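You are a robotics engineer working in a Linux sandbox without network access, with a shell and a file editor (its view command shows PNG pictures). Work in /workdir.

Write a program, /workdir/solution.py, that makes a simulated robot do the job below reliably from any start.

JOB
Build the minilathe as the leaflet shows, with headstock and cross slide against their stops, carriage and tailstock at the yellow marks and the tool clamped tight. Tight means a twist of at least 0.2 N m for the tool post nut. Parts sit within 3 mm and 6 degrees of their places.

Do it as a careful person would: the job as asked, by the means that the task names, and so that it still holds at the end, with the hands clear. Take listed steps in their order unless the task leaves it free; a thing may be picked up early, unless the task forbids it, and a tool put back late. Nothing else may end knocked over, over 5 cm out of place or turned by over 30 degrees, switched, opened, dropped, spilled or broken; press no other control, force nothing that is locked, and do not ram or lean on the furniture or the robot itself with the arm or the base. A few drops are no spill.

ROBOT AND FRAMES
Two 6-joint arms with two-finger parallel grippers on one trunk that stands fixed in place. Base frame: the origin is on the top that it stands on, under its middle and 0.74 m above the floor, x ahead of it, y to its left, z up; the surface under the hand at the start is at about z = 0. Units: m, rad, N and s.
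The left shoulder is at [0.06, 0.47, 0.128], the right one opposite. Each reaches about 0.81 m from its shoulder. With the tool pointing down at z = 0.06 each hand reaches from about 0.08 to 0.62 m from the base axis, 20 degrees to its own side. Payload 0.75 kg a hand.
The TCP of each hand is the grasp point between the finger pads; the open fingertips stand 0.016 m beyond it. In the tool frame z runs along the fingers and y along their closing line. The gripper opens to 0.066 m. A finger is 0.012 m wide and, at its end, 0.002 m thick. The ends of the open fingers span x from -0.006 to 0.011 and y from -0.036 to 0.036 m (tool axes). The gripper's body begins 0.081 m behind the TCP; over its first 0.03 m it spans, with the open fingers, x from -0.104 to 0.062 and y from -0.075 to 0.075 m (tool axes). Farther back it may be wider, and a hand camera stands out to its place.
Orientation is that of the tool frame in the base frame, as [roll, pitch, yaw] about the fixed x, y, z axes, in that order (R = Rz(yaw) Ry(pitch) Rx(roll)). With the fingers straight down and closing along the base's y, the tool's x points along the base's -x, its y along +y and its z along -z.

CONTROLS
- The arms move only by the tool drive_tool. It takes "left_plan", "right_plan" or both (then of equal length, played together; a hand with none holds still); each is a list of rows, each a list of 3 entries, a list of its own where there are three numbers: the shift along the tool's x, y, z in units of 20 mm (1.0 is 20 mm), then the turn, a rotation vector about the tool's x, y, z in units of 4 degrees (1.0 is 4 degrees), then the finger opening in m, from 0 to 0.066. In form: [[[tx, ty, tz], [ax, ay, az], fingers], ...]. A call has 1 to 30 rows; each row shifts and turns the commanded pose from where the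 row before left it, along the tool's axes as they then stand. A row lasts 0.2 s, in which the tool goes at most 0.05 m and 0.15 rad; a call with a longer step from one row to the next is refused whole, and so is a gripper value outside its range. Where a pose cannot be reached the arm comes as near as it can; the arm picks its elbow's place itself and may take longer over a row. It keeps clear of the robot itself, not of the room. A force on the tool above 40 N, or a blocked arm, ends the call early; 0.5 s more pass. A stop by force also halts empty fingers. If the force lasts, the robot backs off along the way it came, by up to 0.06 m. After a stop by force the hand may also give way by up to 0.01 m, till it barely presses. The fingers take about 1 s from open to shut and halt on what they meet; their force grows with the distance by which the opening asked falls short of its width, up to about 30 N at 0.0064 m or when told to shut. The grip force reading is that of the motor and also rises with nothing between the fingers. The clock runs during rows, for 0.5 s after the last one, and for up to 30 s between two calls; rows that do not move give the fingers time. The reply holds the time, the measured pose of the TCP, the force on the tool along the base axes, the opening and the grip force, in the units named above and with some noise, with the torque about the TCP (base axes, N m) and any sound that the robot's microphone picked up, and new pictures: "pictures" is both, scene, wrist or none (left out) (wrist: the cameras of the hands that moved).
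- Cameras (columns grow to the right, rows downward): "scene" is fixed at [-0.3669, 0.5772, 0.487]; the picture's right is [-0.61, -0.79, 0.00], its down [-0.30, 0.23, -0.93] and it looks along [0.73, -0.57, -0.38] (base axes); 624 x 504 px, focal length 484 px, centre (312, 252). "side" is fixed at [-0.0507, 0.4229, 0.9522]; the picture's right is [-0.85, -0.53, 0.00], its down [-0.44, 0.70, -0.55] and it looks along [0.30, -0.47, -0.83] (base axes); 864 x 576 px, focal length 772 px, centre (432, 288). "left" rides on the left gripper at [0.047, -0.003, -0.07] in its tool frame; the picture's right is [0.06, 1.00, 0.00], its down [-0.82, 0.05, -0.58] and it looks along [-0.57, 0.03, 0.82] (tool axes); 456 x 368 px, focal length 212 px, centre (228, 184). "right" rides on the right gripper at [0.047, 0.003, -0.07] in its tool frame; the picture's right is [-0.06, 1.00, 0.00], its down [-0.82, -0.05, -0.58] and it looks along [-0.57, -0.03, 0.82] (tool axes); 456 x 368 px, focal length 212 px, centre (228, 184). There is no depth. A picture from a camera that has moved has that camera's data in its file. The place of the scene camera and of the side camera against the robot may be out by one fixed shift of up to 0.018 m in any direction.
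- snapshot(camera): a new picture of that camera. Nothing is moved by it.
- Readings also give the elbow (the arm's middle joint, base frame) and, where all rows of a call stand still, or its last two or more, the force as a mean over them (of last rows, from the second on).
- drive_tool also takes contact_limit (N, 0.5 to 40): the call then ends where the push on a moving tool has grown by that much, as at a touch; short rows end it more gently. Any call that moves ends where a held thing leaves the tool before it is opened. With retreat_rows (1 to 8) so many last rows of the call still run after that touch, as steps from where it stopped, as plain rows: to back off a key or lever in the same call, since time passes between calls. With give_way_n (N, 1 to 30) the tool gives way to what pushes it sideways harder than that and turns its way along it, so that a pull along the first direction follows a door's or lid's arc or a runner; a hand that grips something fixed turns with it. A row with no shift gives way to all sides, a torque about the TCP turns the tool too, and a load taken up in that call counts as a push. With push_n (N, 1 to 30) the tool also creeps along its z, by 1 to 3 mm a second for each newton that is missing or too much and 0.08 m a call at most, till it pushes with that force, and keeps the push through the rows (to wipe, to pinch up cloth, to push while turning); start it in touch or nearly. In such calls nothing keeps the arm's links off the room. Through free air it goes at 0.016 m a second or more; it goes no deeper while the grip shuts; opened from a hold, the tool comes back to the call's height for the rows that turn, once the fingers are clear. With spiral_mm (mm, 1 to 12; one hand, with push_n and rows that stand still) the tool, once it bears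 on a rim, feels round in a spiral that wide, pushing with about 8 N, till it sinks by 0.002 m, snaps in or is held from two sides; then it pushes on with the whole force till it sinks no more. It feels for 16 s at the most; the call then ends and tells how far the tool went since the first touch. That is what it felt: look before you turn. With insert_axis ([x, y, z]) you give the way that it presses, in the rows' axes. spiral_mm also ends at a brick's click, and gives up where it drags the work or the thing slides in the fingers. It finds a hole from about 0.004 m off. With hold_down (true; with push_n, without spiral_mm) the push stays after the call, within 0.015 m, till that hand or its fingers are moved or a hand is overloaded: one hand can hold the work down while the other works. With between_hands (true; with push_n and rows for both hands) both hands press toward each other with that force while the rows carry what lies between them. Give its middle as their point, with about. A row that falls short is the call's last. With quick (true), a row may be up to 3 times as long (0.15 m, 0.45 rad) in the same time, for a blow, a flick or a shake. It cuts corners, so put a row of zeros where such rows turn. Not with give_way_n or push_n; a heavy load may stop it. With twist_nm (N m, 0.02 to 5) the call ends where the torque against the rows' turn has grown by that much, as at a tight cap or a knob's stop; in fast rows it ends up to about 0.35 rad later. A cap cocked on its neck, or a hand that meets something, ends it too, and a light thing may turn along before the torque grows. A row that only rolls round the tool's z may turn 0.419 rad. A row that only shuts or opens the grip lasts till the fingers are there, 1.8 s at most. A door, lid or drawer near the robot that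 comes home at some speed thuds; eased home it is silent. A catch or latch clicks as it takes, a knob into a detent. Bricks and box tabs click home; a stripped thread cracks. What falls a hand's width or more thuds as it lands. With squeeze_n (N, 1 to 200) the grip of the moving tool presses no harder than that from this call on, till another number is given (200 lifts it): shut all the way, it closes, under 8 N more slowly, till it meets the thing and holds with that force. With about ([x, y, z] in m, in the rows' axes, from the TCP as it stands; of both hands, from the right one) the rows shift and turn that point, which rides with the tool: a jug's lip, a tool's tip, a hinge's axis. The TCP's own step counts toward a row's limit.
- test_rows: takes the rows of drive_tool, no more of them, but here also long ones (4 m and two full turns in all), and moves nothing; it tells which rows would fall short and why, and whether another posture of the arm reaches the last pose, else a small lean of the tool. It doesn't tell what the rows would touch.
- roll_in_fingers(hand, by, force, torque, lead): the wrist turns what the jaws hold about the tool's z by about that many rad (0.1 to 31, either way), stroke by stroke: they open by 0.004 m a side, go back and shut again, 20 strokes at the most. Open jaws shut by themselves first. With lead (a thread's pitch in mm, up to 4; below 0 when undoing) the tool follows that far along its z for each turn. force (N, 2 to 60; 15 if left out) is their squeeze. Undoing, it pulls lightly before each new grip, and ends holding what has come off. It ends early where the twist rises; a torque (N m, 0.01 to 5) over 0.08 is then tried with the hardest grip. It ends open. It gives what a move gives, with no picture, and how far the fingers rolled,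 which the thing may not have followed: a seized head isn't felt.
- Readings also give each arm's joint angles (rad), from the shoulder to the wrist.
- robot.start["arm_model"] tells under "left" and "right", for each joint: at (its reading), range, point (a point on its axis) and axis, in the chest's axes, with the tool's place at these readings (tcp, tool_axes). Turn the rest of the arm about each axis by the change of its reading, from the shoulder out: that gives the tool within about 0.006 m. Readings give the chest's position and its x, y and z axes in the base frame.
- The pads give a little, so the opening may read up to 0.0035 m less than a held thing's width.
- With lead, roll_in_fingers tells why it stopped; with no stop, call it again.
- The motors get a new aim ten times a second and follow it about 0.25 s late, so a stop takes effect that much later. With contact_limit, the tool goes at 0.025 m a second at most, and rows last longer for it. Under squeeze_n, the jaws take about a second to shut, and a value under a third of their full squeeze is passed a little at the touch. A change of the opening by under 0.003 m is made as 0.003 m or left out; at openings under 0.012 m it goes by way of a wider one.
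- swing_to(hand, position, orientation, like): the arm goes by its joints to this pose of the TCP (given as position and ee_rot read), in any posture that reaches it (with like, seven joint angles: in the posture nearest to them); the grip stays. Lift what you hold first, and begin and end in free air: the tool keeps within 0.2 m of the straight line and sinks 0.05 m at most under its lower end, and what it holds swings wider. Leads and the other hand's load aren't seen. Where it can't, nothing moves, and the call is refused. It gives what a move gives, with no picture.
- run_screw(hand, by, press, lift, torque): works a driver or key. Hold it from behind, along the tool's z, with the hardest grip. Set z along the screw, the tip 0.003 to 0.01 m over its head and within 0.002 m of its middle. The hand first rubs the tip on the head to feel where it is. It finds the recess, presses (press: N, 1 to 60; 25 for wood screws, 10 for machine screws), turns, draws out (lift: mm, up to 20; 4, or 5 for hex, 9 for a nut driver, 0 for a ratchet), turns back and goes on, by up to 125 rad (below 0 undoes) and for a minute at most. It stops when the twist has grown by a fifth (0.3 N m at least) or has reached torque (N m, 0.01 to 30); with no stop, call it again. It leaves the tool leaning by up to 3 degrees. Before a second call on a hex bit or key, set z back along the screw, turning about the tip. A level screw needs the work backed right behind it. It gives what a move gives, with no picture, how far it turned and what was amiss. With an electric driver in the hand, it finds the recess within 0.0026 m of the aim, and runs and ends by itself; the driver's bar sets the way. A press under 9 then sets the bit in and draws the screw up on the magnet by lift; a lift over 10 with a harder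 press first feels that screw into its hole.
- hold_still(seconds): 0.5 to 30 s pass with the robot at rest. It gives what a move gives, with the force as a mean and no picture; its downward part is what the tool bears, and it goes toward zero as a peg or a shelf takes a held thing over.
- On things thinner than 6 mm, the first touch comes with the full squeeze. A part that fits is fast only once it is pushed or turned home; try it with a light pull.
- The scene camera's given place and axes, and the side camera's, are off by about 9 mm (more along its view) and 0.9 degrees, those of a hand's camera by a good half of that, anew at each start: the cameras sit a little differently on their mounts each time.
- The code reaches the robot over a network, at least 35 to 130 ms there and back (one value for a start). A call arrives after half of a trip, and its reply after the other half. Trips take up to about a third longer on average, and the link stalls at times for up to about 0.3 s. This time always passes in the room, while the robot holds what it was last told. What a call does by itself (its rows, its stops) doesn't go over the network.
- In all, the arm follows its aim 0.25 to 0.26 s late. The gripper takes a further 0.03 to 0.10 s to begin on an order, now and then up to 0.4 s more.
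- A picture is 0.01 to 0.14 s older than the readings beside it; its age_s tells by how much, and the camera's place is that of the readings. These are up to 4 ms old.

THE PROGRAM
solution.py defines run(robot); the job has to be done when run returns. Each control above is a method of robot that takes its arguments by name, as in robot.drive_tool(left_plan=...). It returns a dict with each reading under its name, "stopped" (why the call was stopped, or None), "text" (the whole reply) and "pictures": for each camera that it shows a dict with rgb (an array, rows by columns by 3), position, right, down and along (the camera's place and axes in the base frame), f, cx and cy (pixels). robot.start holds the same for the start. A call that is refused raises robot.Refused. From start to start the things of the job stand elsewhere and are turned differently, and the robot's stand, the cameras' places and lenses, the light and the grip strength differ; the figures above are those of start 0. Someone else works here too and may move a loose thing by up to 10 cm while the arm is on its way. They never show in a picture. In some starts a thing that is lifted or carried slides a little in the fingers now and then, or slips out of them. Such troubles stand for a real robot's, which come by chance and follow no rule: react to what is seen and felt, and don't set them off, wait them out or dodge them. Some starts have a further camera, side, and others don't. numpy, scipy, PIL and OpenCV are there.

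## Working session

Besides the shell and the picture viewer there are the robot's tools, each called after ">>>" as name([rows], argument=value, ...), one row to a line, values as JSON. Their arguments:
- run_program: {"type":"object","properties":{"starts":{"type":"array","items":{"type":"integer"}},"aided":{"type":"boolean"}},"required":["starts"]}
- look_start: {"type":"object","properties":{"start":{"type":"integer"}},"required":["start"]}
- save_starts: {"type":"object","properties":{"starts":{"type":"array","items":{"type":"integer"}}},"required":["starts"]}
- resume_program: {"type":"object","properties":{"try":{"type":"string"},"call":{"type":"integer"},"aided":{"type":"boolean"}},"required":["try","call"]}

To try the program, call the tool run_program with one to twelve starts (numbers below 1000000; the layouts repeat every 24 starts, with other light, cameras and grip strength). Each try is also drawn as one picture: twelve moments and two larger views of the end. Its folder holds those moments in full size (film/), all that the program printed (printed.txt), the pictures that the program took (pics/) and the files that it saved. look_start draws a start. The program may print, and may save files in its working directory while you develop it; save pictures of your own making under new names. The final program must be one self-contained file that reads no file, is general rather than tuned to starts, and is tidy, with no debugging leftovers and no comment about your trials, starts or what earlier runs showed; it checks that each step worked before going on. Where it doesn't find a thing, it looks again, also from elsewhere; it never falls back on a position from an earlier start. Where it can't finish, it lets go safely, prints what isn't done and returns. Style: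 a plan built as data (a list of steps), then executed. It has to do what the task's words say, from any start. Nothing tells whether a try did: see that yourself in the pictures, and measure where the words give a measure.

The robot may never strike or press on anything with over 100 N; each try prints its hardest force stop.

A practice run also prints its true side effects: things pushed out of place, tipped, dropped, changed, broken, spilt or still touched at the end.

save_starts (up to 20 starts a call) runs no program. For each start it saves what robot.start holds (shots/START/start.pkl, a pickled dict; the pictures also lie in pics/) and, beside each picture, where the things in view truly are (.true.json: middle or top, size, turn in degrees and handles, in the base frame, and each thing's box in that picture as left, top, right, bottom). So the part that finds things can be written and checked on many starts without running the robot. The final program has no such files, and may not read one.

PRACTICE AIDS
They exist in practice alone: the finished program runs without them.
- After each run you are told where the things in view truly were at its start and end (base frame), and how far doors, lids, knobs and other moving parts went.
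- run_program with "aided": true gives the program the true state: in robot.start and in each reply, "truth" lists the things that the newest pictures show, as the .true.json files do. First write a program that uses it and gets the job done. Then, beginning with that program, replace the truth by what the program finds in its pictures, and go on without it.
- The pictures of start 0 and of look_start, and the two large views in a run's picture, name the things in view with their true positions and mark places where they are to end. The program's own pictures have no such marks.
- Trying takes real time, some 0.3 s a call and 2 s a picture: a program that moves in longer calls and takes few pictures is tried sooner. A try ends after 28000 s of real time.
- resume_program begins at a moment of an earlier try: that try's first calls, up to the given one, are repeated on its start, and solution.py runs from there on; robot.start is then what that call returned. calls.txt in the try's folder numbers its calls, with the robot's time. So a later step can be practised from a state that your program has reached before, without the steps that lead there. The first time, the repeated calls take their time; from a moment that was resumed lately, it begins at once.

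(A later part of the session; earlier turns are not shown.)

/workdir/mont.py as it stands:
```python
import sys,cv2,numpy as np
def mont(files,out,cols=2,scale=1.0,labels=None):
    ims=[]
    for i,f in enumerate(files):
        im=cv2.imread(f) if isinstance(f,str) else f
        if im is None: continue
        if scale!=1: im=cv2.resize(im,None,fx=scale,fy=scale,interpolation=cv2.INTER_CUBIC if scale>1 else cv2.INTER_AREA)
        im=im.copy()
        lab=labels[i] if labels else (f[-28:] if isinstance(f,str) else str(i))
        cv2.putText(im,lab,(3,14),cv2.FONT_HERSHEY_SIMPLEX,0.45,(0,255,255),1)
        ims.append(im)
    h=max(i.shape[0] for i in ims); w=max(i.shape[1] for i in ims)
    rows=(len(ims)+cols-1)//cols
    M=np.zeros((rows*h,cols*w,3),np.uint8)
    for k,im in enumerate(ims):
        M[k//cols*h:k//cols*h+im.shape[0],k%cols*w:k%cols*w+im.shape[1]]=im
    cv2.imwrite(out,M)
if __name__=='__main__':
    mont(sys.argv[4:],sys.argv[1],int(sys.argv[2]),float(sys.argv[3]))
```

```bash
cd /workdir && ls && cat src/a_geo.py
```

```text
ba.py
ba0.pkl
ba1.pkl
body.py
build.py
crops.py
devlib.py
dm.py
exp1.py
log0.pkl
log1.pkl
mont.py
pics
runs
shots
solution.py
src
start0
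t1.py
t2.py
t3.py
t4.py
tr.py
v
"""Builds the minilathe of the leaflet with two arms and their hand cameras.

Lengths are millimetres and poses are 4 x 4 matrices throughout; only the calls to the robot use metres.
"""
from dataclasses import dataclass, field
from itertools import product

import cv2
import numpy as np

X, Y, Z = np.eye(3)
DEG = np.pi / 180


# ---------------------------------------------------------------- poses

def rot(vector):
    """Rotation matrix of a rotation vector."""
    return cv2.Rodrigues(np.asarray(vector, float))[0]


def rotvec(R):
    """Rotation vector of a rotation matrix."""
    skew = np.array([R[2, 1] - R[1, 2], R[0, 2] - R[2, 0], R[1, 0] - R[0, 1]]) / 2
    sine, cosine = norm(skew), (R[0, 0] + R[1, 1] + R[2, 2] - 1) / 2
    if sine < 1e-6:
        return skew if cosine > 0 else cv2.Rodrigues(np.ascontiguousarray(R[:3, :3]))[0].ravel()
    return skew / sine * np.arctan2(sine, cosine)


def norm(v):
    return np.sqrt((np.asarray(v) ** 2).sum(-1))


def unit(v):
    return v / np.maximum(norm(v), 1e-12)[..., None]


def pose(at=(0, 0, 0), R=None):
    T = np.eye(4)
    T[:3, 3] = at
    if R is not None:
        T[:3, :3] = R
    return T


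def shift(x=0.0, y=0.0, z=0.0):
    return pose((x, y, z))


def turn(axis, degrees):
    return pose(R=rot(axis * degrees * DEG))


def inv(T):
    return pose(-T[:3, 3] @ T[:3, :3], T[:3, :3].T)


def apply(T, points):
    return np.asarray(points, float) @ T[:3, :3].T + T[:3, 3]


def nudge(T, step):
    """T shifted and turned about its own origin by a 6-vector in base axes."""
    return pose(T[:3, 3] + step[:3], rot(step[3:]) @ T[:3, :3])


def gap(A, B):
    """The nudge that takes A to B."""
    return np.r_[B[:3, 3] - A[:3, 3], rotvec(B[:3, :3] @ A[:3, :3].T)]


def moved(T, by):
    return pose(T[:3, 3] + by, T[:3, :3])


# ---------------------------------------------------------------- solids

# Usual colour of each material under neutral light.
MATERIALS = {
    "unknown": (120, 120, 120), "table": (135, 135, 135), "metal": (150, 150, 150), "black": (42, 42, 46),
    "hole": (15, 15, 15), "wood": (150, 112, 68), "red": (140, 22, 26), "blue": (28, 68, 150),
    "yellow": (200, 155, 35), "brass": (160, 125, 45), "label": (195, 205, 185), "finger": (30, 30, 30),
}
MATERIAL = {name: index for index, name in enumerate(MATERIALS)}
COLOURS = np.array(list(MATERIALS.values()), np.float32)


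class Solid:
    """A convex body between two polygons with equally many corners."""

    def __init__(self, material, first, second, smooth=False, edges=True):
        first, second = np.array(first, float), np.array(second, float)
        n = len(first)
        k = np.arange(n)
        after = (k + 1) % n
        self.material, self.smooth, self.edges = MATERIAL[material], smooth, edges
        self.corners = np.r_[first, second]
        self.centre = (self.corners.min(0) + self.corners.max(0)) / 2
        self.radius = norm(self.corners - self.centre).max()
        normals = np.r_[np.cross(second[after] - first, second - first[after]),
                        [np.cross(ring - ring[0], ring[after] - ring[0]).sum(0) for ring in (first, second)]]
        on_face = np.r_[(first + second + first[after] + second[after]) / 4, [first.mean(0), second.mean(0)]]
        outward = np.sign(((on_face - self.corners.mean(0)) * normals).sum(1))
        self.normals = unit(normals) * outward[:, None]
        self.offsets = (self.corners @ self.normals.T).max(0)
        self.ends = np.r_[np.c_[k, after], np.c_[k, after] + n, np.c_[k, k + n]]
        self.sides = np.r_[np.c_[k, 0 * k + n], np.c_[k, 0 * k + n + 1], np.c_[k, (k - 1) % n]]
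        self.outline_only = np.r_[np.zeros(2 * n, bool), np.full(n, smooth)]


def lift(axis, along, section):
    """3-D points of a section, given in the two other coordinates, at a place along an axis."""
    return np.insert(np.array(section, float), "xyz".index(axis), along, axis=1)


def rectangle(u, v):
    return [(u[0], v[0]), (u[1], v[0]), (u[1], v[1]), (u[0], v[1])]


def span(half):
    return (-half, half) if np.isscalar(half) else half


def taper(material, axis, along, first, second, **options):
    """A body along an axis from one rectangle to another; a lone number stands for a span about zero."""
    return Solid(material, *(lift(axis, a, rectangle(*map(span, r))) for a, r in zip(span(along), (first, second))),
                 **options)


def box(material, x, y, z, **options):
    return taper(material, "z", z, (x, y), (x, y), **options)


def rod(material, axis, along, radius, at=(0, 0), **options):
    """A cylinder, or with two radii a cone."""
    radii = np.broadcast_to(radius, 2)
    n = 12 if radii.max() < 4.5 else 20 if radii.max() < 10 else 32
    angles = (np.arange(n) + 0.5) * 2 * np.pi / n
    circle = np.c_[np.cos(angles), np.sin(angles)] * (2 / 3 / np.cos(np.pi / n) + 1 / 3)
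    return Solid(material, *(lift(axis, a, circle * r + at) for a, r in zip(span(along), radii)), smooth=True, **options)


class Shape:
    """A rigid thing made of convex solids."""

    def __init__(self, *solids):
        self.solids = solids
        self.corners = np.concatenate([s.corners for s in solids])
        self.low, self.high = self.corners.min(0), self.corners.max(0)
        self.centre = (self.low + self.high) / 2
        self.radius = norm(self.corners - self.centre).max()
        self.normals = np.concatenate([s.normals for s in solids])
        self.offsets = np.concatenate([s.offsets for s in solids])
        self.first_face = np.cumsum([0] + [len(s.normals) for s in solids])[:-1]
        first_corner = np.cumsum([0] + [len(s.corners) for s in solids])
        drawn = [i for i, s in enumerate(solids) if s.edges] or [0]
        ends = np.concatenate([solids[i].ends + first_corner[i] for i in drawn])
        along = self.corners[ends[:, 1]] - self.corners[ends[:, 0]]
        counts = np.ceil(norm(along) / 1.2).astype(int)
        edge = np.repeat(np.arange(len(ends)), counts)
        # Marks are points closely spaced along the edges, each with the piece of edge that it stands for.
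        self.mark_ends = ends[edge]
        self.mark_share = np.concatenate([(np.arange(n) + 0.5) / n for n in counts])[:, None]
        self.marks = self.corners[ends[edge, 0]] + along[edge] * self.mark_share
        self.pieces = along[edge] / counts[edge, None]
        self.sides = np.concatenate([solids[i].sides + self.first_face[i] for i in drawn])[edge]
        self.outline_only = np.concatenate([solids[i].outline_only for i in drawn])[edge]

    def distance(self, points):
        """Lower bound of the distance of points from the surface; negative inside."""
        heights = points @ self.normals.T - self.offsets
        return np.maximum.reduceat(heights, self.first_face, axis=1).min(1)

    def cast(self, eye, rays):
        """For unit rays from one point: range, normal and material of the first hit."""
        reach = np.full(len(rays), np.inf)
        normal = np.zeros((len(rays), 3))
        material = np.zeros(len(rays), int)
        for solid in self.solids:
            to_centre = solid.centre - eye
            near = np.flatnonzero(to_centre @ to_centre - (rays @ to_centre) ** 2 < solid.radius ** 2)
            if not near.size:
                continue
            slope = rays[near] @ solid.normals.T
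            t = (solid.offsets - solid.normals @ eye) / np.where(slope == 0, 1e-12, slope)
            entering = np.where(slope < 0, t, -np.inf)
            face = entering.argmax(1)
            enter = entering[np.arange(len(near)), face]
            hit = (enter > 0) & (enter < np.where(slope >= 0, t, np.inf).min(1)) & (enter < reach[near])
            near = near[hit]
            reach[near], normal[near], material[near] = enter[hit], solid.normals[face[hit]], solid.material
        return reach, normal, material
```

```bash
cd /workdir && cat src/c_vis.py src/d_arm.py
```

```text
from src.a_geo import *  # dev


# ---------------------------------------------------------------- fitting shapes to pictures

class Picture:
    """A camera picture with the best estimate T of the camera's pose."""

    def __init__(self, data):
        self.rgb = np.asarray(data["rgb"], np.float32)
        self.f, self.centre = data["f"], np.array([data["cx"], data["cy"]]) - 0.5
        axes = np.linalg.svd(np.c_[data["right"], data["down"], data["along"]])
        self.T = pose(np.array(data["position"]) * 1000, axes[0] @ axes[2])
        self.usable = np.zeros(self.rgb.shape[:2], np.uint8)
        self.usable[3:-3, 3:-3] = 1

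    def project(self, points):
        """Pixels and depths of points."""
        local = (points - self.T[:3, 3]) @ self.T[:3, :3]
        return local[..., :2] / np.maximum(local[..., 2:], 1) * self.f + self.centre, local[..., 2]

    def rays(self, pixels):
        flat = (pixels - self.centre) / self.f
        return unit(flat @ self.T[:3, :2].T + self.T[:3, 2])

    def shows(self, pixels):
        height, width = self.usable.shape
        column, row = np.clip(np.rint(pixels), 0, (width - 1, height - 1)).astype(int).T
        return self.usable[row, column].T > 0

    def may_show(self, thing):
        x, y, depth = (apply(thing.T, thing.shape.centre) - self.T[:3, 3]) @ self.T[:3, :3]
        half = self.centre / self.f
        return bool(np.all(np.abs([x, y]) - half * depth < thing.shape.radius * np.hypot(1, half)))


@dataclass(eq=False)
class Thing:
    name: str
    shape: Shape
    T: np.ndarray


def cast(things, eye, rays):
    """Range, normal and material of what unit rays meet first: one of the things, or the table."""
    down = rays[:, 2] < -0.05
    reach = np.where(down, -eye[2] / np.minimum(rays[:, 2], -0.05), 1e4)
    normal, material = np.tile(Z, (len(rays), 1)), np.where(down, MATERIAL["table"], MATERIAL["unknown"])
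    for thing in things:
        R, to_centre = thing.T[:3, :3], apply(thing.T, thing.shape.centre) - eye
        near = np.flatnonzero(to_centre @ to_centre - (rays @ to_centre) ** 2 < thing.shape.radius ** 2)
        if near.size:
            r, n, m = thing.shape.cast((eye - thing.T[:3, 3]) @ R, rays[near] @ R)
            hit = r < reach[near]
            reach[near[hit]], normal[near[hit]], material[near[hit]] = r[hit], n[hit] @ R.T, m[hit]
    return reach, normal, material


def colour_steps():
    """For each pair of materials, the direction in which the colour changes; zero where it may go either way."""
    step = COLOURS[None] - COLOURS[:, None]
    sure = norm(step) > 60
    for a, b in product(("metal", "unknown"), MATERIALS):
        if a == "unknown" or b not in ("black", "hole", "finger", "red", "blue"):
            sure[MATERIAL[a], MATERIAL[b]] = sure[MATERIAL[b], MATERIAL[a]] = False
    return unit(step) * sure[..., None]


COLOUR_STEPS = colour_steps()


class Edges:
    """The edges that a thing should show in a picture, and how edge-like the picture is across each of them."""

    STEP = 0.5

    def __init__(self, picture, thing, scene, search, spacing=3.0):
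        self.picture, self.thing = picture, thing
        shape, eye = thing.shape, picture.T[:3, 3]
        facing = (shape.normals @ apply(inv(thing.T), eye) > shape.offsets)[shape.sides]
        index = np.flatnonzero(np.where(shape.outline_only, facing[:, 0] ^ facing[:, 1], facing.any(1)))
        points = apply(thing.T, shape.marks[index])
        pixels, depth = picture.project(points)
        along = picture.project(points + shape.pieces[index] @ thing.T[:3, :3].T)[0] - pixels
        length = norm(along) * ((depth > 20) & picture.shows(pixels))
        keep = np.diff(np.floor(np.cumsum(length) / spacing), prepend=0) > 0
        index, points, pixels, along = index[keep], points[keep], pixels[keep], unit(along[keep])
        across = along[:, ::-1] * (-1, 1)

        rays = picture.rays(np.concatenate([pixels, pixels - 0.7 * across, pixels + 0.7 * across]))
        reach, normal, material = (np.stack(np.split(a, 3)) for a in cast(scene, eye, rays))
        hits = np.stack(np.split(rays, 3)) * reach[..., None]
        flush = ((normal[1] * normal[2]).sum(1) > 0.85) & (np.abs(((hits[1] - hits[2]) * normal[1]).sum(1)) < 0.6)
        keep = (reach[0] > norm(points - eye) - 0.7) & ~(flush & (material[1] == material[2]))
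        keep &= picture.shows(pixels + 2 * across) & picture.shows(pixels - 2 * across)
        self.index, self.pixels, self.across = index[keep], pixels[keep], across[keep]
        self.step = COLOUR_STEPS[material[1], material[2]][keep]
        self.trust = np.where(self.step.any(1), 1.0, np.where((material[1] == material[2])[keep], 0.4, 0.7))
        self.offsets = np.arange(-search, search + 0.1, self.STEP)
        self.strength = self.scan(along[keep]) if keep.any() else np.zeros((0, len(self.offsets)))

    def __len__(self):
        return len(self.index)

    def scan(self, along):
        """Between 0 and 1 at each offset across each edge: how much it looks like the expected edge."""
        offsets = np.arange(-3, len(self.offsets) + 3) * self.STEP + self.offsets[0]
        grid = self.pixels[:, None] + offsets[:, None] * self.across[:, None]
        colour = sum(cv2.remap(self.picture.rgb, (grid + side * along[:, None]).astype(np.float32), None,
                               cv2.INTER_LINEAR, borderMode=cv2.BORDER_REPLICATE) for side in (-1.3, 0, 1.3)) / 3
        change = (colour[:, 4:] + colour[:, 3:-1] - colour[:, 1:-3] - colour[:, :-4]) / 2
        size = np.where(self.step.any(1)[:, None], np.einsum("nkc,nc->nk", change, self.step), norm(change))
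        before, here, after = size[:, :-2], size[:, 1:-1], size[:, 2:]
        peak = (here > before) & (here >= after) & (here > 0) & self.picture.shows(grid[:, 3:-3])
        self.places = self.offsets + self.STEP * np.clip((after - before) / np.maximum(4 * here - 2 * before - 2 * after, 1e-6), -0.5, 0.5)
        contrast = here / (8 + 0.1 * colour[:, 3:-3].mean(2))
        return peak * contrast ** 2 / (1 + contrast ** 2)

    def now(self):
        """For the present poses: the points, their offsets across the edges, and the offsets' gradients."""
        picture = self.picture
        points = apply(self.thing.T, self.thing.shape.marks[self.index])
        pixels, depth = picture.project(points)
        slope = np.c_[self.across * picture.f, -((pixels - picture.centre) * self.across).sum(1)] / np.maximum(depth, 10)[:, None]
        return points, ((pixels - self.pixels) * self.across).sum(1), slope @ picture.T[:3, :3].T

    def match(self, offsets, width):
        """How far the likeliest edge lies from each offset, and how sure it is."""
        away = self.places - offsets[:, None]
        chance = self.strength * np.exp(-0.5 * (away / width) ** 2)
        total = chance.sum(1)
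        return (chance * away).sum(1) / (total + 1e-9), self.trust * total / (total + 0.25)

    def support(self):
        """The share of the edges that the picture bears out at the present poses."""
        return self.match(self.now()[1], 0.7)[1].sum() / 0.8 / max(self.trust.sum(), 1e-9)
from src.a_geo import *  # dev


# ---------------------------------------------------------------- one arm

UPPER_ARM, FOREARM, WRIST_TO_TCP = np.array([59.55, 0, 300]), 300.0, 200.0
JOINT_LOW = np.array([-3.054, -1.815, 0.035, -3.054, -1.832, -3.054])
JOINT_HIGH = np.array([3.054, 1.221, 3.106, 3.054, 2.199, 3.054])
FLANGE = turn(Y, 90)[:3, :3]
OPEN = 66.0
# How far an aim has to lead each joint to overcome its friction, and how far each joint gives per N mm.
DEAD_BAND = np.array([0.2, 0.6, 0.36, 0.22, 0.28, 0.22]) * DEG
GIVE = DEG / np.array([1800, 2100, 2200, 440, 700, 200])
# Spread of an arm's errors: joint zeros, camera mount, place and lean of the foot, flex under its own weight.
CALIBRATION_SPREAD = np.r_[np.array([1, 0.4, 0.4, 2.5, 2.5, 2.5]) * DEG, 3, 3, 3, np.full(3, 0.5 * DEG),
                           4, 4, 1.5, np.full(2, 0.3 * DEG), np.full(3, 0.15 * DEG)]


def euler(angles):
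    roll, pitch, yaw = angles
    return rot(Z * yaw) @ rot(Y * pitch) @ rot(X * roll)


class Arm:
    """Kinematics, calibration and present state of one arm. Joint angles are as the right arm counts them."""

    def __init__(self, name, start):
        self.name = name
        side = 1 if name == "left" else -1
        model = start["arm_model"][name]
        self.shoulder = (np.array(model["point"][1]) + start["chest position"]) * 1000
        self.signs = np.array([-side, 1, 1, -side, 1, -side])
        along = unit(np.array([-0.573, 0.034 * side, 0.819]))
        right = unit(np.cross([-0.817, 0.049 * side, -0.574], along))
        self.mount = pose((47.3, -2.8 * side, -70), np.c_[right, np.cross(along, right), along])
        self.calibration = np.zeros(len(CALIBRATION_SPREAD))
        self.read(start)
        self.aim = self.frames(self.q)[0]
        self.fingers, self.load = OPEN, 0.0
        self.trim = np.zeros(6)

    def frames(self, q):
        """Tool pose as the motors tell it, with a point on each joint's axis and the axes."""
        waist = rot(Z * q[0])
        elbow = self.shoulder + waist @ rot(Y * q[1]) @ UPPER_ARM
        forearm = waist @ rot(Y * (q[1] + q[2] - np.pi / 2))
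        wrist = elbow + forearm[:, 0] * FOREARM
        hand = forearm @ rot(X * q[3]) @ rot(Y * q[4])
        R = hand @ rot(X * q[5]) @ FLANGE
        return (pose(wrist + WRIST_TO_TCP * R[:, 2], R), np.array([self.shoulder] * 2 + [elbow] + [wrist] * 3),
                np.array([Z, waist[:, 1], waist[:, 1], forearm[:, 0], hand[:, 1], hand[:, 0]]))

    def jacobian(self, q):
        T, points, axes = self.frames(q)
        return np.c_[np.cross(axes, T[:3, 3] - points), axes].T

    def weight_torque(self, q):
        """Torque of the arm's own weight on each joint, N m."""
        T, points, axes = self.frames(q)
        centres = np.array([0.3 * points[1] + 0.7 * points[2], (points[2] + points[3]) / 2, apply(T, (-10, 0, -110))])
        levers = (centres[None] - points[:, None]) / 1000
        carried = np.arange(6)[:, None] <= (1, 2, 5)
        return (np.einsum("jkc,jc->jk", np.cross(levers, -7.7 * Z), axes) * carried).sum(1)

    def tool(self, q=None, calibration=None):
        """True pose of the tool."""
        q = self.q if q is None else q
        c = self.calibration if calibration is None else calibration
        flex = np.r_[0, 0, c[17:], 0] * self.weight_torque(q)
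        foot = nudge(pose(self.shoulder), np.r_[c[12:17], 0]) @ pose(-self.shoulder)
        return foot @ self.frames(q + c[:6] + flex)[0]

    def camera(self, q=None, calibration=None):
        """True pose of the hand camera."""
        c = self.calibration if calibration is None else calibration
        return self.tool(q, c) @ nudge(self.mount, c[6:12])

    def inverse(self, T):
        """Joint angles, elbow up, at which the motors would tell this pose; None beyond the arm's reach."""
        x, y, z = T[:3, 3] - WRIST_TO_TCP * T[:3, 2] - self.shoulder
        out, upper = np.hypot(x, y), norm(UPPER_ARM)
        reach, kink = np.hypot(out, z), np.arctan2(UPPER_ARM[0], UPPER_ARM[2])
        if not 80 < reach < upper + FOREARM - 0.5:
            return None
        waist = np.arctan2(y, x)
        shoulder = np.arctan2(out, z) - kink - np.arccos((upper ** 2 + reach ** 2 - FOREARM ** 2) / (2 * upper * reach))
        elbow = np.pi + kink - np.arccos((upper ** 2 + FOREARM ** 2 - reach ** 2) / (2 * upper * FOREARM))
        M = (rot(Z * waist) @ rot(Y * (shoulder + elbow - np.pi / 2))).T @ T[:3, :3] @ FLANGE.T
        return np.array([waist, shoulder, elbow, np.arctan2(M[1, 0], -M[2, 0]), np.arccos(np.clip(M[0, 0], -1, 1)),
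                         np.arctan2(M[0, 1], M[0, 2])])

    def solve(self, T, margin=3 * DEG):
        """Joint angles that truly put the tool at T, with room to spare at every joint; else None."""
        c = self.calibration
        foot = nudge(pose(self.shoulder), np.r_[c[12:17], 0]) @ pose(-self.shoulder)
        q = self.inverse(inv(foot) @ T)
        if q is None:
            return None
        q = q - c[:6] - np.r_[0, 0, c[17:], 0] * self.weight_torque(q)
        fits = np.all(q > JOINT_LOW + margin) and np.all(q < JOINT_HIGH - margin)
        return q if fits and q[2] > 0.4 + margin and q[4] > 0.1 + margin else None

    def read(self, reply):
        """Takes the readings of a reply; the fine position reading sharpens the coarse joint angles."""
        name = self.name
        q = np.array(reply[name + "_joint angles"])[[0, 1, 3, 4, 5, 6]] * self.signs
        told = pose(np.array(reply[name + "_position"]) * 1000, euler(reply[name + "_ee_rot"]))
        weights = np.repeat([1 / 0.07, 1 / 0.001], 3)
        J = self.jacobian(q) * weights[:, None]
        self.q = q + np.linalg.solve(J.T @ J + np.eye(6) / 0.0006 ** 2, J.T @ (gap(self.frames(q)[0], told) * weights))
        self.width = reply[name + "_gripper_width"] * 1000
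        self.squeeze = reply[name + "_grasp_force"]
        self.force = np.array(reply[name + "_force"])

    def droop(self, q):
        """How far the joints come to rest from their aim."""
        load = self.jacobian(q)[2] * -self.load * GIVE
        return np.r_[0, 0.12 * DEG, 0, 0, 0, 0] * self.weight_torque(q) + load + self.trim

    def aim_for(self, q, heading=np.zeros(6), wrench=np.zeros(6)):
        """The aim that brings the joints to q as they move along heading, and presses there with the wrench."""
        lead = DEAD_BAND * np.clip(heading / (0.04 * DEG), -1, 1)
        return q - self.droop(q) + lead + GIVE * (wrench @ self.jacobian(q))

    def rows(self, aims, step=42.0, angle=0.14):
        """Rows that lead the commanded pose through joint aims, and the pose that each row ends at."""
        q, poses = self.inverse(self.aim), [self.aim]
        for aim in aims:
            count = 1
            while True:
                part = [self.frames(q + (aim - q) * k / count)[0] for k in range(count + 1)]
                steps = np.array([gap(a, b) for a, b in zip(part, part[1:])])
                excess = max(norm(steps[:, :3]).max() / step, norm(steps[:, 3:]).max() / angle)
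                if excess <= 1:
                    break
                count = int(np.ceil(count * excess))
            q, poses = aim, poses + part[1:]
        steps = [inv(a) @ b for a, b in zip(poses, poses[1:])]
        return [[(s[:3, 3] / 20).tolist(), (rotvec(s) / (4 * DEG)).tolist(), self.fingers / 1000] for s in steps], poses[1:]
```

```bash
cd /workdir && cat dm.py ba.py build.py exp1.py
```

```text
# parametric dev models
from src.a_geo import *
import json,os
P0=dict(
 bed=dict(L=156,W=45,z0=1,zp=8,x0=-126,x1=134,w=22,zt=46,slot=6,lip=4,sw=12,sd=11.5,st=3,ws=22,zs=52,gx=-139,gy=35,ex=144,ey=13,pr=2.5,ph=9,m1=18,m2=100,ml=21,my0=-39,my1=-28,mz0=32,mz1=43,lx0=-105,lx1=-35,ly0=-40,ly1=-29),
 headstock=dict(l=22,t=3,w=23,h=56,zs=36,r0=4,r1=5,e0=-41,e1=41,px=0,py=12,pr=2.5,ph=6.5,g0=26,g1=30),
 tailstock=dict(l=19,t=3,w=23,h=56,zs=36,r1=3,e1=37,rh=4,g0=26,g1=30),
 carriage=dict(w=22,y0=-38.5,y1=38.5,h=17,st=3,zs=22,slot=6,lip=4,sw=12,sd=11.5),
 slide=dict(w=18,y0=-50,y1=50,h=10,sy=-15,sr=3,sz=40,stub=-65,stz=5,r=3,r0=-31,r1=1,rw=1,rh=2),
 motor=dict(l=22,t=3,w=22,h=40,g0=-41,g1=-31,gr=14,gz=18,lx=15,ly=11,s0=18,s1=22),
 guard=dict(x0=-10.5,x1=10.5,w=28,h=131,t=2,f=42.5,fx0=-7,fx1=7,fh=4,hy=35,hr=3,hx=0),
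 gear=dict(r=20.6,t=10,hr=7,hl=5,b=4),
 wheel=dict(r=17.2,t=10,hr=7,hl=6,b=3),
 chuck=dict(r=23,t=12,r2=23,t2=22,b=5),
 centre=dict(r=4,l=30,R=7.5,l2=42,l3=54),
 post=dict(x0=-18,x1=18,w=15,h=12,c0=-15.5,c1=-6,cz=5,m=6,mz=9,hr=3.5),
 tool=dict(w=4,y0=-27,y1=19,y2=27,tw=1),
 ring=dict(r=15.5,h=8,b=3.5), nut=dict(r=11,h=9,b=3),
 stop=dict(t=7,w=23,h=42),
)
def pin(x,y,z,r,h): return [rod('metal','z',(z,z+h),r,(x,y)),rod('metal','z',(z+h,z+h+2.5),(r,0.8),(x,y),edges=False)]
def foot(axis,l0,l1):
    return [taper('metal',axis,(l0,l1),(5,(-5,0)),(5,(-5,0)),edges=False),taper('metal',axis,(l0,l1),(11,(-11,-5)),(11,(-11,-5)),edges=False)]
def build(n,p):
    from types import SimpleNamespace as S
    p=S(**p)
    if n=='bed':
        r=(p.x0,p.x1);s=[box('black',p.L,p.W,(p.z0,p.zp)),box('black',r,p.w,(p.zp,p.zt-p.sd)),box('metal',(p.x0-p.st,p.x0),p.ws,(p.zp,p.zs)),box('label',(p.lx0,p.lx1),(p.ly0,p.ly1),(p.zp,p.zp+.1))]
        for g in(-1,1):
            s+=[box('black',r,(g*p.sw,g*p.w),(p.zt-p.sd,p.zt-p.lip)),box('black',r,(g*p.slot,g*p.w),(p.zt-p.lip,p.zt))]+pin(p.gx,g*p.gy,p.zp,p.pr,p.ph)+pin(p.ex,g*p.ey,p.zp,p.pr,p.ph)
        for m in(p.m1,p.m2): s+=[box('yellow',(m-p.ml,m+p.ml),(p.my0,p.my1),(p.zp,p.zp+.1)),box('yellow',(m-p.ml,m+p.ml),(-p.w-.1,-p.w),(p.mz0,p.mz1))]
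    if n in('headstock','tailstock'):
        s=[box('black',p.l,p.w,(0,p.h)),box('metal',(p.l,p.l+p.t),p.w,(0,p.h)),box('metal',(-p.l-p.t,-p.l),p.w,(0,p.h)),box('hole',p.l-.1,p.w+.05,(p.g0,p.g1)),rod('metal','x',(p.l+p.t,p.e1),p.r1,(0,p.zs))]+foot('x',-p.l,p.l)
        if n=='headstock': s+=[rod('metal','x',(p.e0,-p.l-p.t),p.r0,(0,p.zs))]+pin(p.px,p.py,p.h,p.pr,p.ph)+pin(p.px,-p.py,p.h,p.pr,p.ph)
        else: s+=[rod('hole','x',(-p.l-p.t-.05,-p.l),p.rh,(0,p.zs))]
    if n=='carriage':
        r=(p.y0,p.y1);s=[box('black',p.w,r,(0,p.h-p.sd)),box('metal',p.w,(p.y1,p.y1+p.st),(0,p.zs))]+foot('x',-20,20)
        for g in(-1,1): s+=[box('black',(g*p.sw,g*p.w),r,(p.h-p.sd,p.h-p.lip)),box('black',(g*p.slot,g*p.w),r,(p.h-p.lip,p.h))]
    if n=='slide':
        s=[box('metal',p.w,(p.y0,p.y1),(0,p.h)),rod('metal','z',(p.h,p.sz),p.sr,(0,p.sy)),rod('metal','y',(p.stub,p.y0),p.r,(0,p.stz))]+[box('metal',p.w,(y-p.rw,y+p.rw),(p.h,p.h+p.rh)) for y in(p.r0,p.r1)]+foot('y',-20,48)
    if n=='motor':
        s=[box('black',p.l,p.w,(0,p.h)),box('metal',(p.l,p.l+p.t),p.w,(0,p.h)),box('metal',(-p.l-p.t,-p.l),p.w,(0,p.h)),box('hole',p.l-.1,p.w+.05,(p.s0,p.s1)),rod('brass','x',(p.g0,p.g1),p.gr,(0,p.gz)),box('label',p.lx,p.ly,(p.h,p.h+.1))]
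    if n=='guard':
        s=[box('red',(p.x0,p.x0+p.t),p.w,(0,p.h)),box('red',(p.x0,p.x1),p.w,(p.h-p.t,p.h))]
        for g in(-1,1): s+=[box('red',(p.x0,p.x1),(g*(p.w-p.t),g*p.w),(0,p.h)),box('red',(p.fx0,p.fx1),(g*p.w,g*p.f),(0,p.fh)),rod('hole','z',(p.fh,p.fh+.05),p.hr,(p.hx,g*p.hy))]
    if n in('gear','wheel'): s=[rod('metal','z',(p.hl,p.hl+p.t),p.r),rod('metal','z',(0,p.hl),p.hr),rod('hole','z',(-.05,0),p.b)]
    if n=='chuck': s=[rod('metal','z',(0,p.t),p.r),rod('metal','z',(p.t,p.t2),p.r2),rod('hole','z',(-.05,0),p.b),rod('metal','z',(p.t2,30),12,edges=False)]
    if n=='centre': s=[rod('metal','z',(0,p.l),p.r),rod('metal','z',(p.l,p.l2),p.R),rod('metal','z',(p.l2,p.l3),(p.R,.5))]
    if n=='post': s=[box('blue',(p.x0,p.c0),p.w,(0,p.mz)),box('blue',(p.c0,p.c1),p.w,(0,p.cz)),box('blue',(p.c1,p.m),p.w,(0,p.mz)),box('blue',(p.m,p.x1),p.w,(0,p.h)),rod('hole','z',(p.mz,p.mz+.05),p.hr)]
    if n=='tool': s=[box('black',p.w,(p.y0,p.y1),(0,2*p.w)),taper('brass','y',(p.y1,p.y2),(p.w,(0,2*p.w)),(p.tw,(4,2*p.w)))]
    if n in('ring','nut'): s=[rod('metal' if n=='ring' else 'black','z',(0,p.h),p.r),rod('hole','z',(p.h,p.h+.05),p.b)]
    if n=='stop': s=[box('red',p.t,p.w,(0,p.h))]
    return Shape(*s)
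NAME={'lathe bed':'bed','headstock':'headstock','tailstock':'tailstock','spindle gear':'gear','motor unit':'motor','gear guard':'guard','lathe chuck':'chuck','carriage':'carriage','cross slide':'slide','tool post':'post','turning tool':'tool','clamp ring':'ring','tail centre':'centre','end stop':'stop','handwheel':'wheel'}
P0.update(tray1=dict(a=115,b=100,h=12),tray2=dict(a=115,b=80,h=12),tray3=dict(a=115,b=25,h=12))
_b=build
def build(n,p): return Shape(box('wood',p['a'],p['b'],(0,p['h']))) if n.startswith('tray') else _b(n,p)
# dev bundle adjustment with shape parameters
from dm import *
from src.c_vis import *
import pickle,copy,time
from mont import mont
np.set_printoptions(precision=2,suppress=True,linewidth=170)
def draw(p,things,c=None,half=None,S=3,sup=True):
    im=cv2.resize((255*(p.rgb[...,::-1]/255)**0.65).astype(np.uint8),None,fx=S,fy=S,interpolation=cv2.INTER_CUBIC)
    vis=[t for t in things if p.may_show(t)]
    for t in vis:
        e=Edges(p,t,vis,3,spacing=2)
        if not len(e): continue
        d,w=e.match(e.now()[1],0.7)
        for u,ww in zip(e.pixels,w/e.trust): cv2.circle(im,tuple(np.rint((u+0.5)*S-0.5).astype(int).tolist()),1,(0,255,0) if ww>0.35 else (255,0,255),-1)
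    if c is not None:
        u,v=((p.project(np.array(c,float))[0]+0.5)*S).astype(int);h=half*S;im=cv2.copyMakeBorder(im,h*3,h*3,h*3,h*3,0)[max(v+2*h,0):v+4*h,max(u+2*h,0):u+4*h]
    return im[::-1,::-1].copy()
def rough(p,things,span=26,rolls=range(-6,7,2)):
    vis=[t for t in things if p.may_show(t)];E=[Edges(p,t,vis,1) for t in vis];E=[e for e in E if len(e)]
    if not E: return
    px=np.concatenate([e.pixels for e in E]);ac=np.concatenate([e.across for e in E]);st=np.concatenate([e.step for e in E]);k=st.any(1);px,ac,st=px[k],ac[k],st[k]
    if len(px)<20: return
    sel=np.linspace(0,len(px)-1,250).astype(int);px,ac,st=px[sel],ac[sel],st[sel]
    g=cv2.GaussianBlur(p.rgb,(0,0),1.8);gx=cv2.Sobel(g,-1,1,0)/8*p.usable[...,None];gy=cv2.Sobel(g,-1,0,1)/8*p.usable[...,None]
    rays=p.rays(px)@p.T[:3,:3];best=(-1e9,None)
    a=np.arange(-span,span+1,2)/p.f
    for r in rolls:
        W=np.array([(i,j,r*DEG) for i in a for j in a]);L=rays[None]-np.cross(W[:,None],rays[None]);U=(L[...,:2]/L[...,2:]*p.f+p.centre).astype(np.float32)
        G=(cv2.remap(gx,U,None,cv2.INTER_NEAREST)*st).sum(2)*ac[:,0]+(cv2.remap(gy,U,None,cv2.INTER_NEAREST)*st).sum(2)*ac[:,1]
        s=np.tanh(G/8).mean(1)-0.5*(W**2).sum(1);i=s.argmax()
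        if s[i]>best[0]: best=s[i],W[i]
    p.T=p.T@pose(R=rot(best[1]));return best
def bundle(pics,things,P,widths,free=(),cam=(4,4*DEG),maxd=450,psig=2.0,verbose=True):
    keys=[(n,k) for n in P if n in free for k in P[n]];col={};m=0
    for o in pics+things: col[id(o)]=m;m+=6
    m0=m;m+=len(keys)
    for width in widths:
        EE=[]
        for p in pics:
            vis=[t for t in things if p.may_show(t)]
            EE+=[e for e in(Edges(p,t,vis,np.ceil(width*2.5+1)) for t in vis if norm(apply(t.T,t.shape.centre)-p.T[:3,3])<maxd+t.shape.radius) if len(e)>3]
        dS={}
        for j,(n,k) in enumerate(keys):
            t=[t for t in things if t.name==n]
            if not t: continue
            s=t[0].shape;q=dict(P[n]);q[k]+=0.01;c2=build(n,q).corners
            if c2.shape!=s.corners.shape: continue
            dc=(c2-s.corners)/0.01;dS.setdefault(n,[]).append((m0+j,dc[s.mark_ends[:,0]]*(1-s.mark_share)+dc[s.mark_ends[:,1]]*s.mark_share))
        xs=np.zeros(m)
        for it in range(3):
            H=np.zeros((m,m));b=np.zeros(m);sw=0;sr=0
            for e in EE:
                pts,off,a=e.now();J=[a,np.cross(pts-e.thing.T[:3,3],a),-a,-np.cross(pts-e.picture.T[:3,3],a)];ix=list(range(col[id(e.thing)],col[id(e.thing)]+6))+list(range(col[id(e.picture)],col[id(e.picture)]+6))
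                al=a@e.thing.T[:3,:3]
                for j,d in dS.get(e.thing.name,[]): v=(d[e.index]*al).sum(1);J.append(v[:,None]);ix.append(j);off=off+v*xs[j]
                J=np.concatenate(J,1);r,w=e.match(off,width);sw+=w.sum();sr+=(w*r*r).sum();w=w/(width*1.5)**2
                H[np.ix_(ix,ix)]+=J.T@(J*w[:,None]);b[ix]+=J.T@(w*r)
            for o in pics+things:
                i=col[id(o)];sg=np.repeat(cam,3) if o in pics else o.sig;Pi=np.diag(1/np.asarray(sg,float)**2);H[i:i+6,i:i+6]+=Pi;b[i:i+6]+=Pi@gap(o.T,o.T0)
            for j,(n,k) in enumerate(keys): sg=0.01 if k in FIX.get(n,()) else psig;H[m0+j,m0+j]+=1/sg**2;b[m0+j]+=(P0[n][k]-P[n][k]-xs[m0+j])/sg**2
            x=np.linalg.solve(H,b);xs+=x
            for o in pics+things: o.T=nudge(o.T,x[col[id(o)]:col[id(o)]+6])
        for j,(n,k) in enumerate(keys): P[n][k]+=xs[m0+j]
        for t in things:
            if t.name in free: t.shape=build(t.name,P[t.name])
        if verbose: print('w',width,'n',sum(map(len,EE)),'weight %.0f rms %.2f'%(sw,np.sqrt(sr/sw)))
    sd=np.sqrt(np.diag(np.linalg.inv(H)))
    return {k:sd[m0+j] for j,k in enumerate(keys)}
FIX={}
def showP(P,sd,names=None):
    for n in names or P: print(n,' '.join(f"{k}={v:.2f}"+('?' if sd.get((n,k),9)>0.3 else '') for k,v in P[n].items()))
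import sys,re
# python3 build.py extra.py ... : concatenates src + extras into solution.py
import glob
files=sorted(glob.glob('src/[a-z]_*.py'))+sys.argv[1:]
out=''
for f in files:
    out+=''.join(l for l in open(f) if not l.rstrip().endswith('# dev'))
open('solution.py','w').write(out)

import pickle,time
np.set_printoptions(precision=2,suppress=True,linewidth=170)
def run(robot):
    A=Arm('right',robot.start);LOG=[];t0=time.time()
    def drive(aims,tag,**kw):
        rows,poses=A.rows(aims)
        for i in range(0,len(rows),30): r=robot.drive_tool(right_plan=rows[i:i+30],**kw)
        A.aim=poses[-1];A.read(r)
        if r['stopped']: print(r['stopped']);A.aim=A.frames(A.q)[0]
        LOG.append(dict(tag=tag,aims=aims,q=A.q,F=A.force,M=r['right_moment'],t=r['time'],mean=r.get('right_mean force')));return r
    rng=np.random.default_rng(int(robot.start['right_position'][0]*1e4))
    DOWN=turn(Y,180)
    for at,yaw in(((300,-150,170),20),((330,-20,190),-70),((300,-400,180),100)):
        T0=shift(*at)@turn(Z,yaw)@DOWN;q=A.solve(T0);drive([A.aim_for(q,q-A.q)],'go')
        for k in range(5):
            T=moved(T0,rng.normal(size=3)*5);q=A.solve(T)
            for it in range(4):
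                a=A.aim_for(q,q-A.q);n=A.aim_for(q)
                drive([a,a,n] if k%2 else [a,a,a,n],'fine');LOG[-1]['goal']=q;LOG[-1]['err']=gap(T,A.tool())
    A.fingers=0
    T0=shift(150,-250,60)@turn(Z,30)@DOWN;drive([A.aim_for(A.solve(moved(T0,Z*120)))],'go');q=A.solve(T0);drive([A.aim_for(q)],'go')
    for z in(45,35,28,22,16,10): q=A.solve(shift(150,-250,z)@turn(Z,30)@DOWN);drive([A.aim_for(q,q-A.q)],'down')
    q=A.q
    for F in([0,0,-8,0,0,0],[0,0,-16,0,0,0],[0,0,-25,0,0,0],[6,0,-25,0,0,0],[-6,0,-25,0,0,0],[0,6,-25,0,0,0],[0,-6,-25,0,0,0],[0,0,-8,0,0,0]):
        a=A.aim_for(q,wrench=np.array(F));drive([a,a,a,a],'press');LOG[-1]['W']=F
    drive([A.aim_for(A.solve(moved(T0,Z*120)))],'go')
    pickle.dump(LOG,open('log.pkl','wb'))
```

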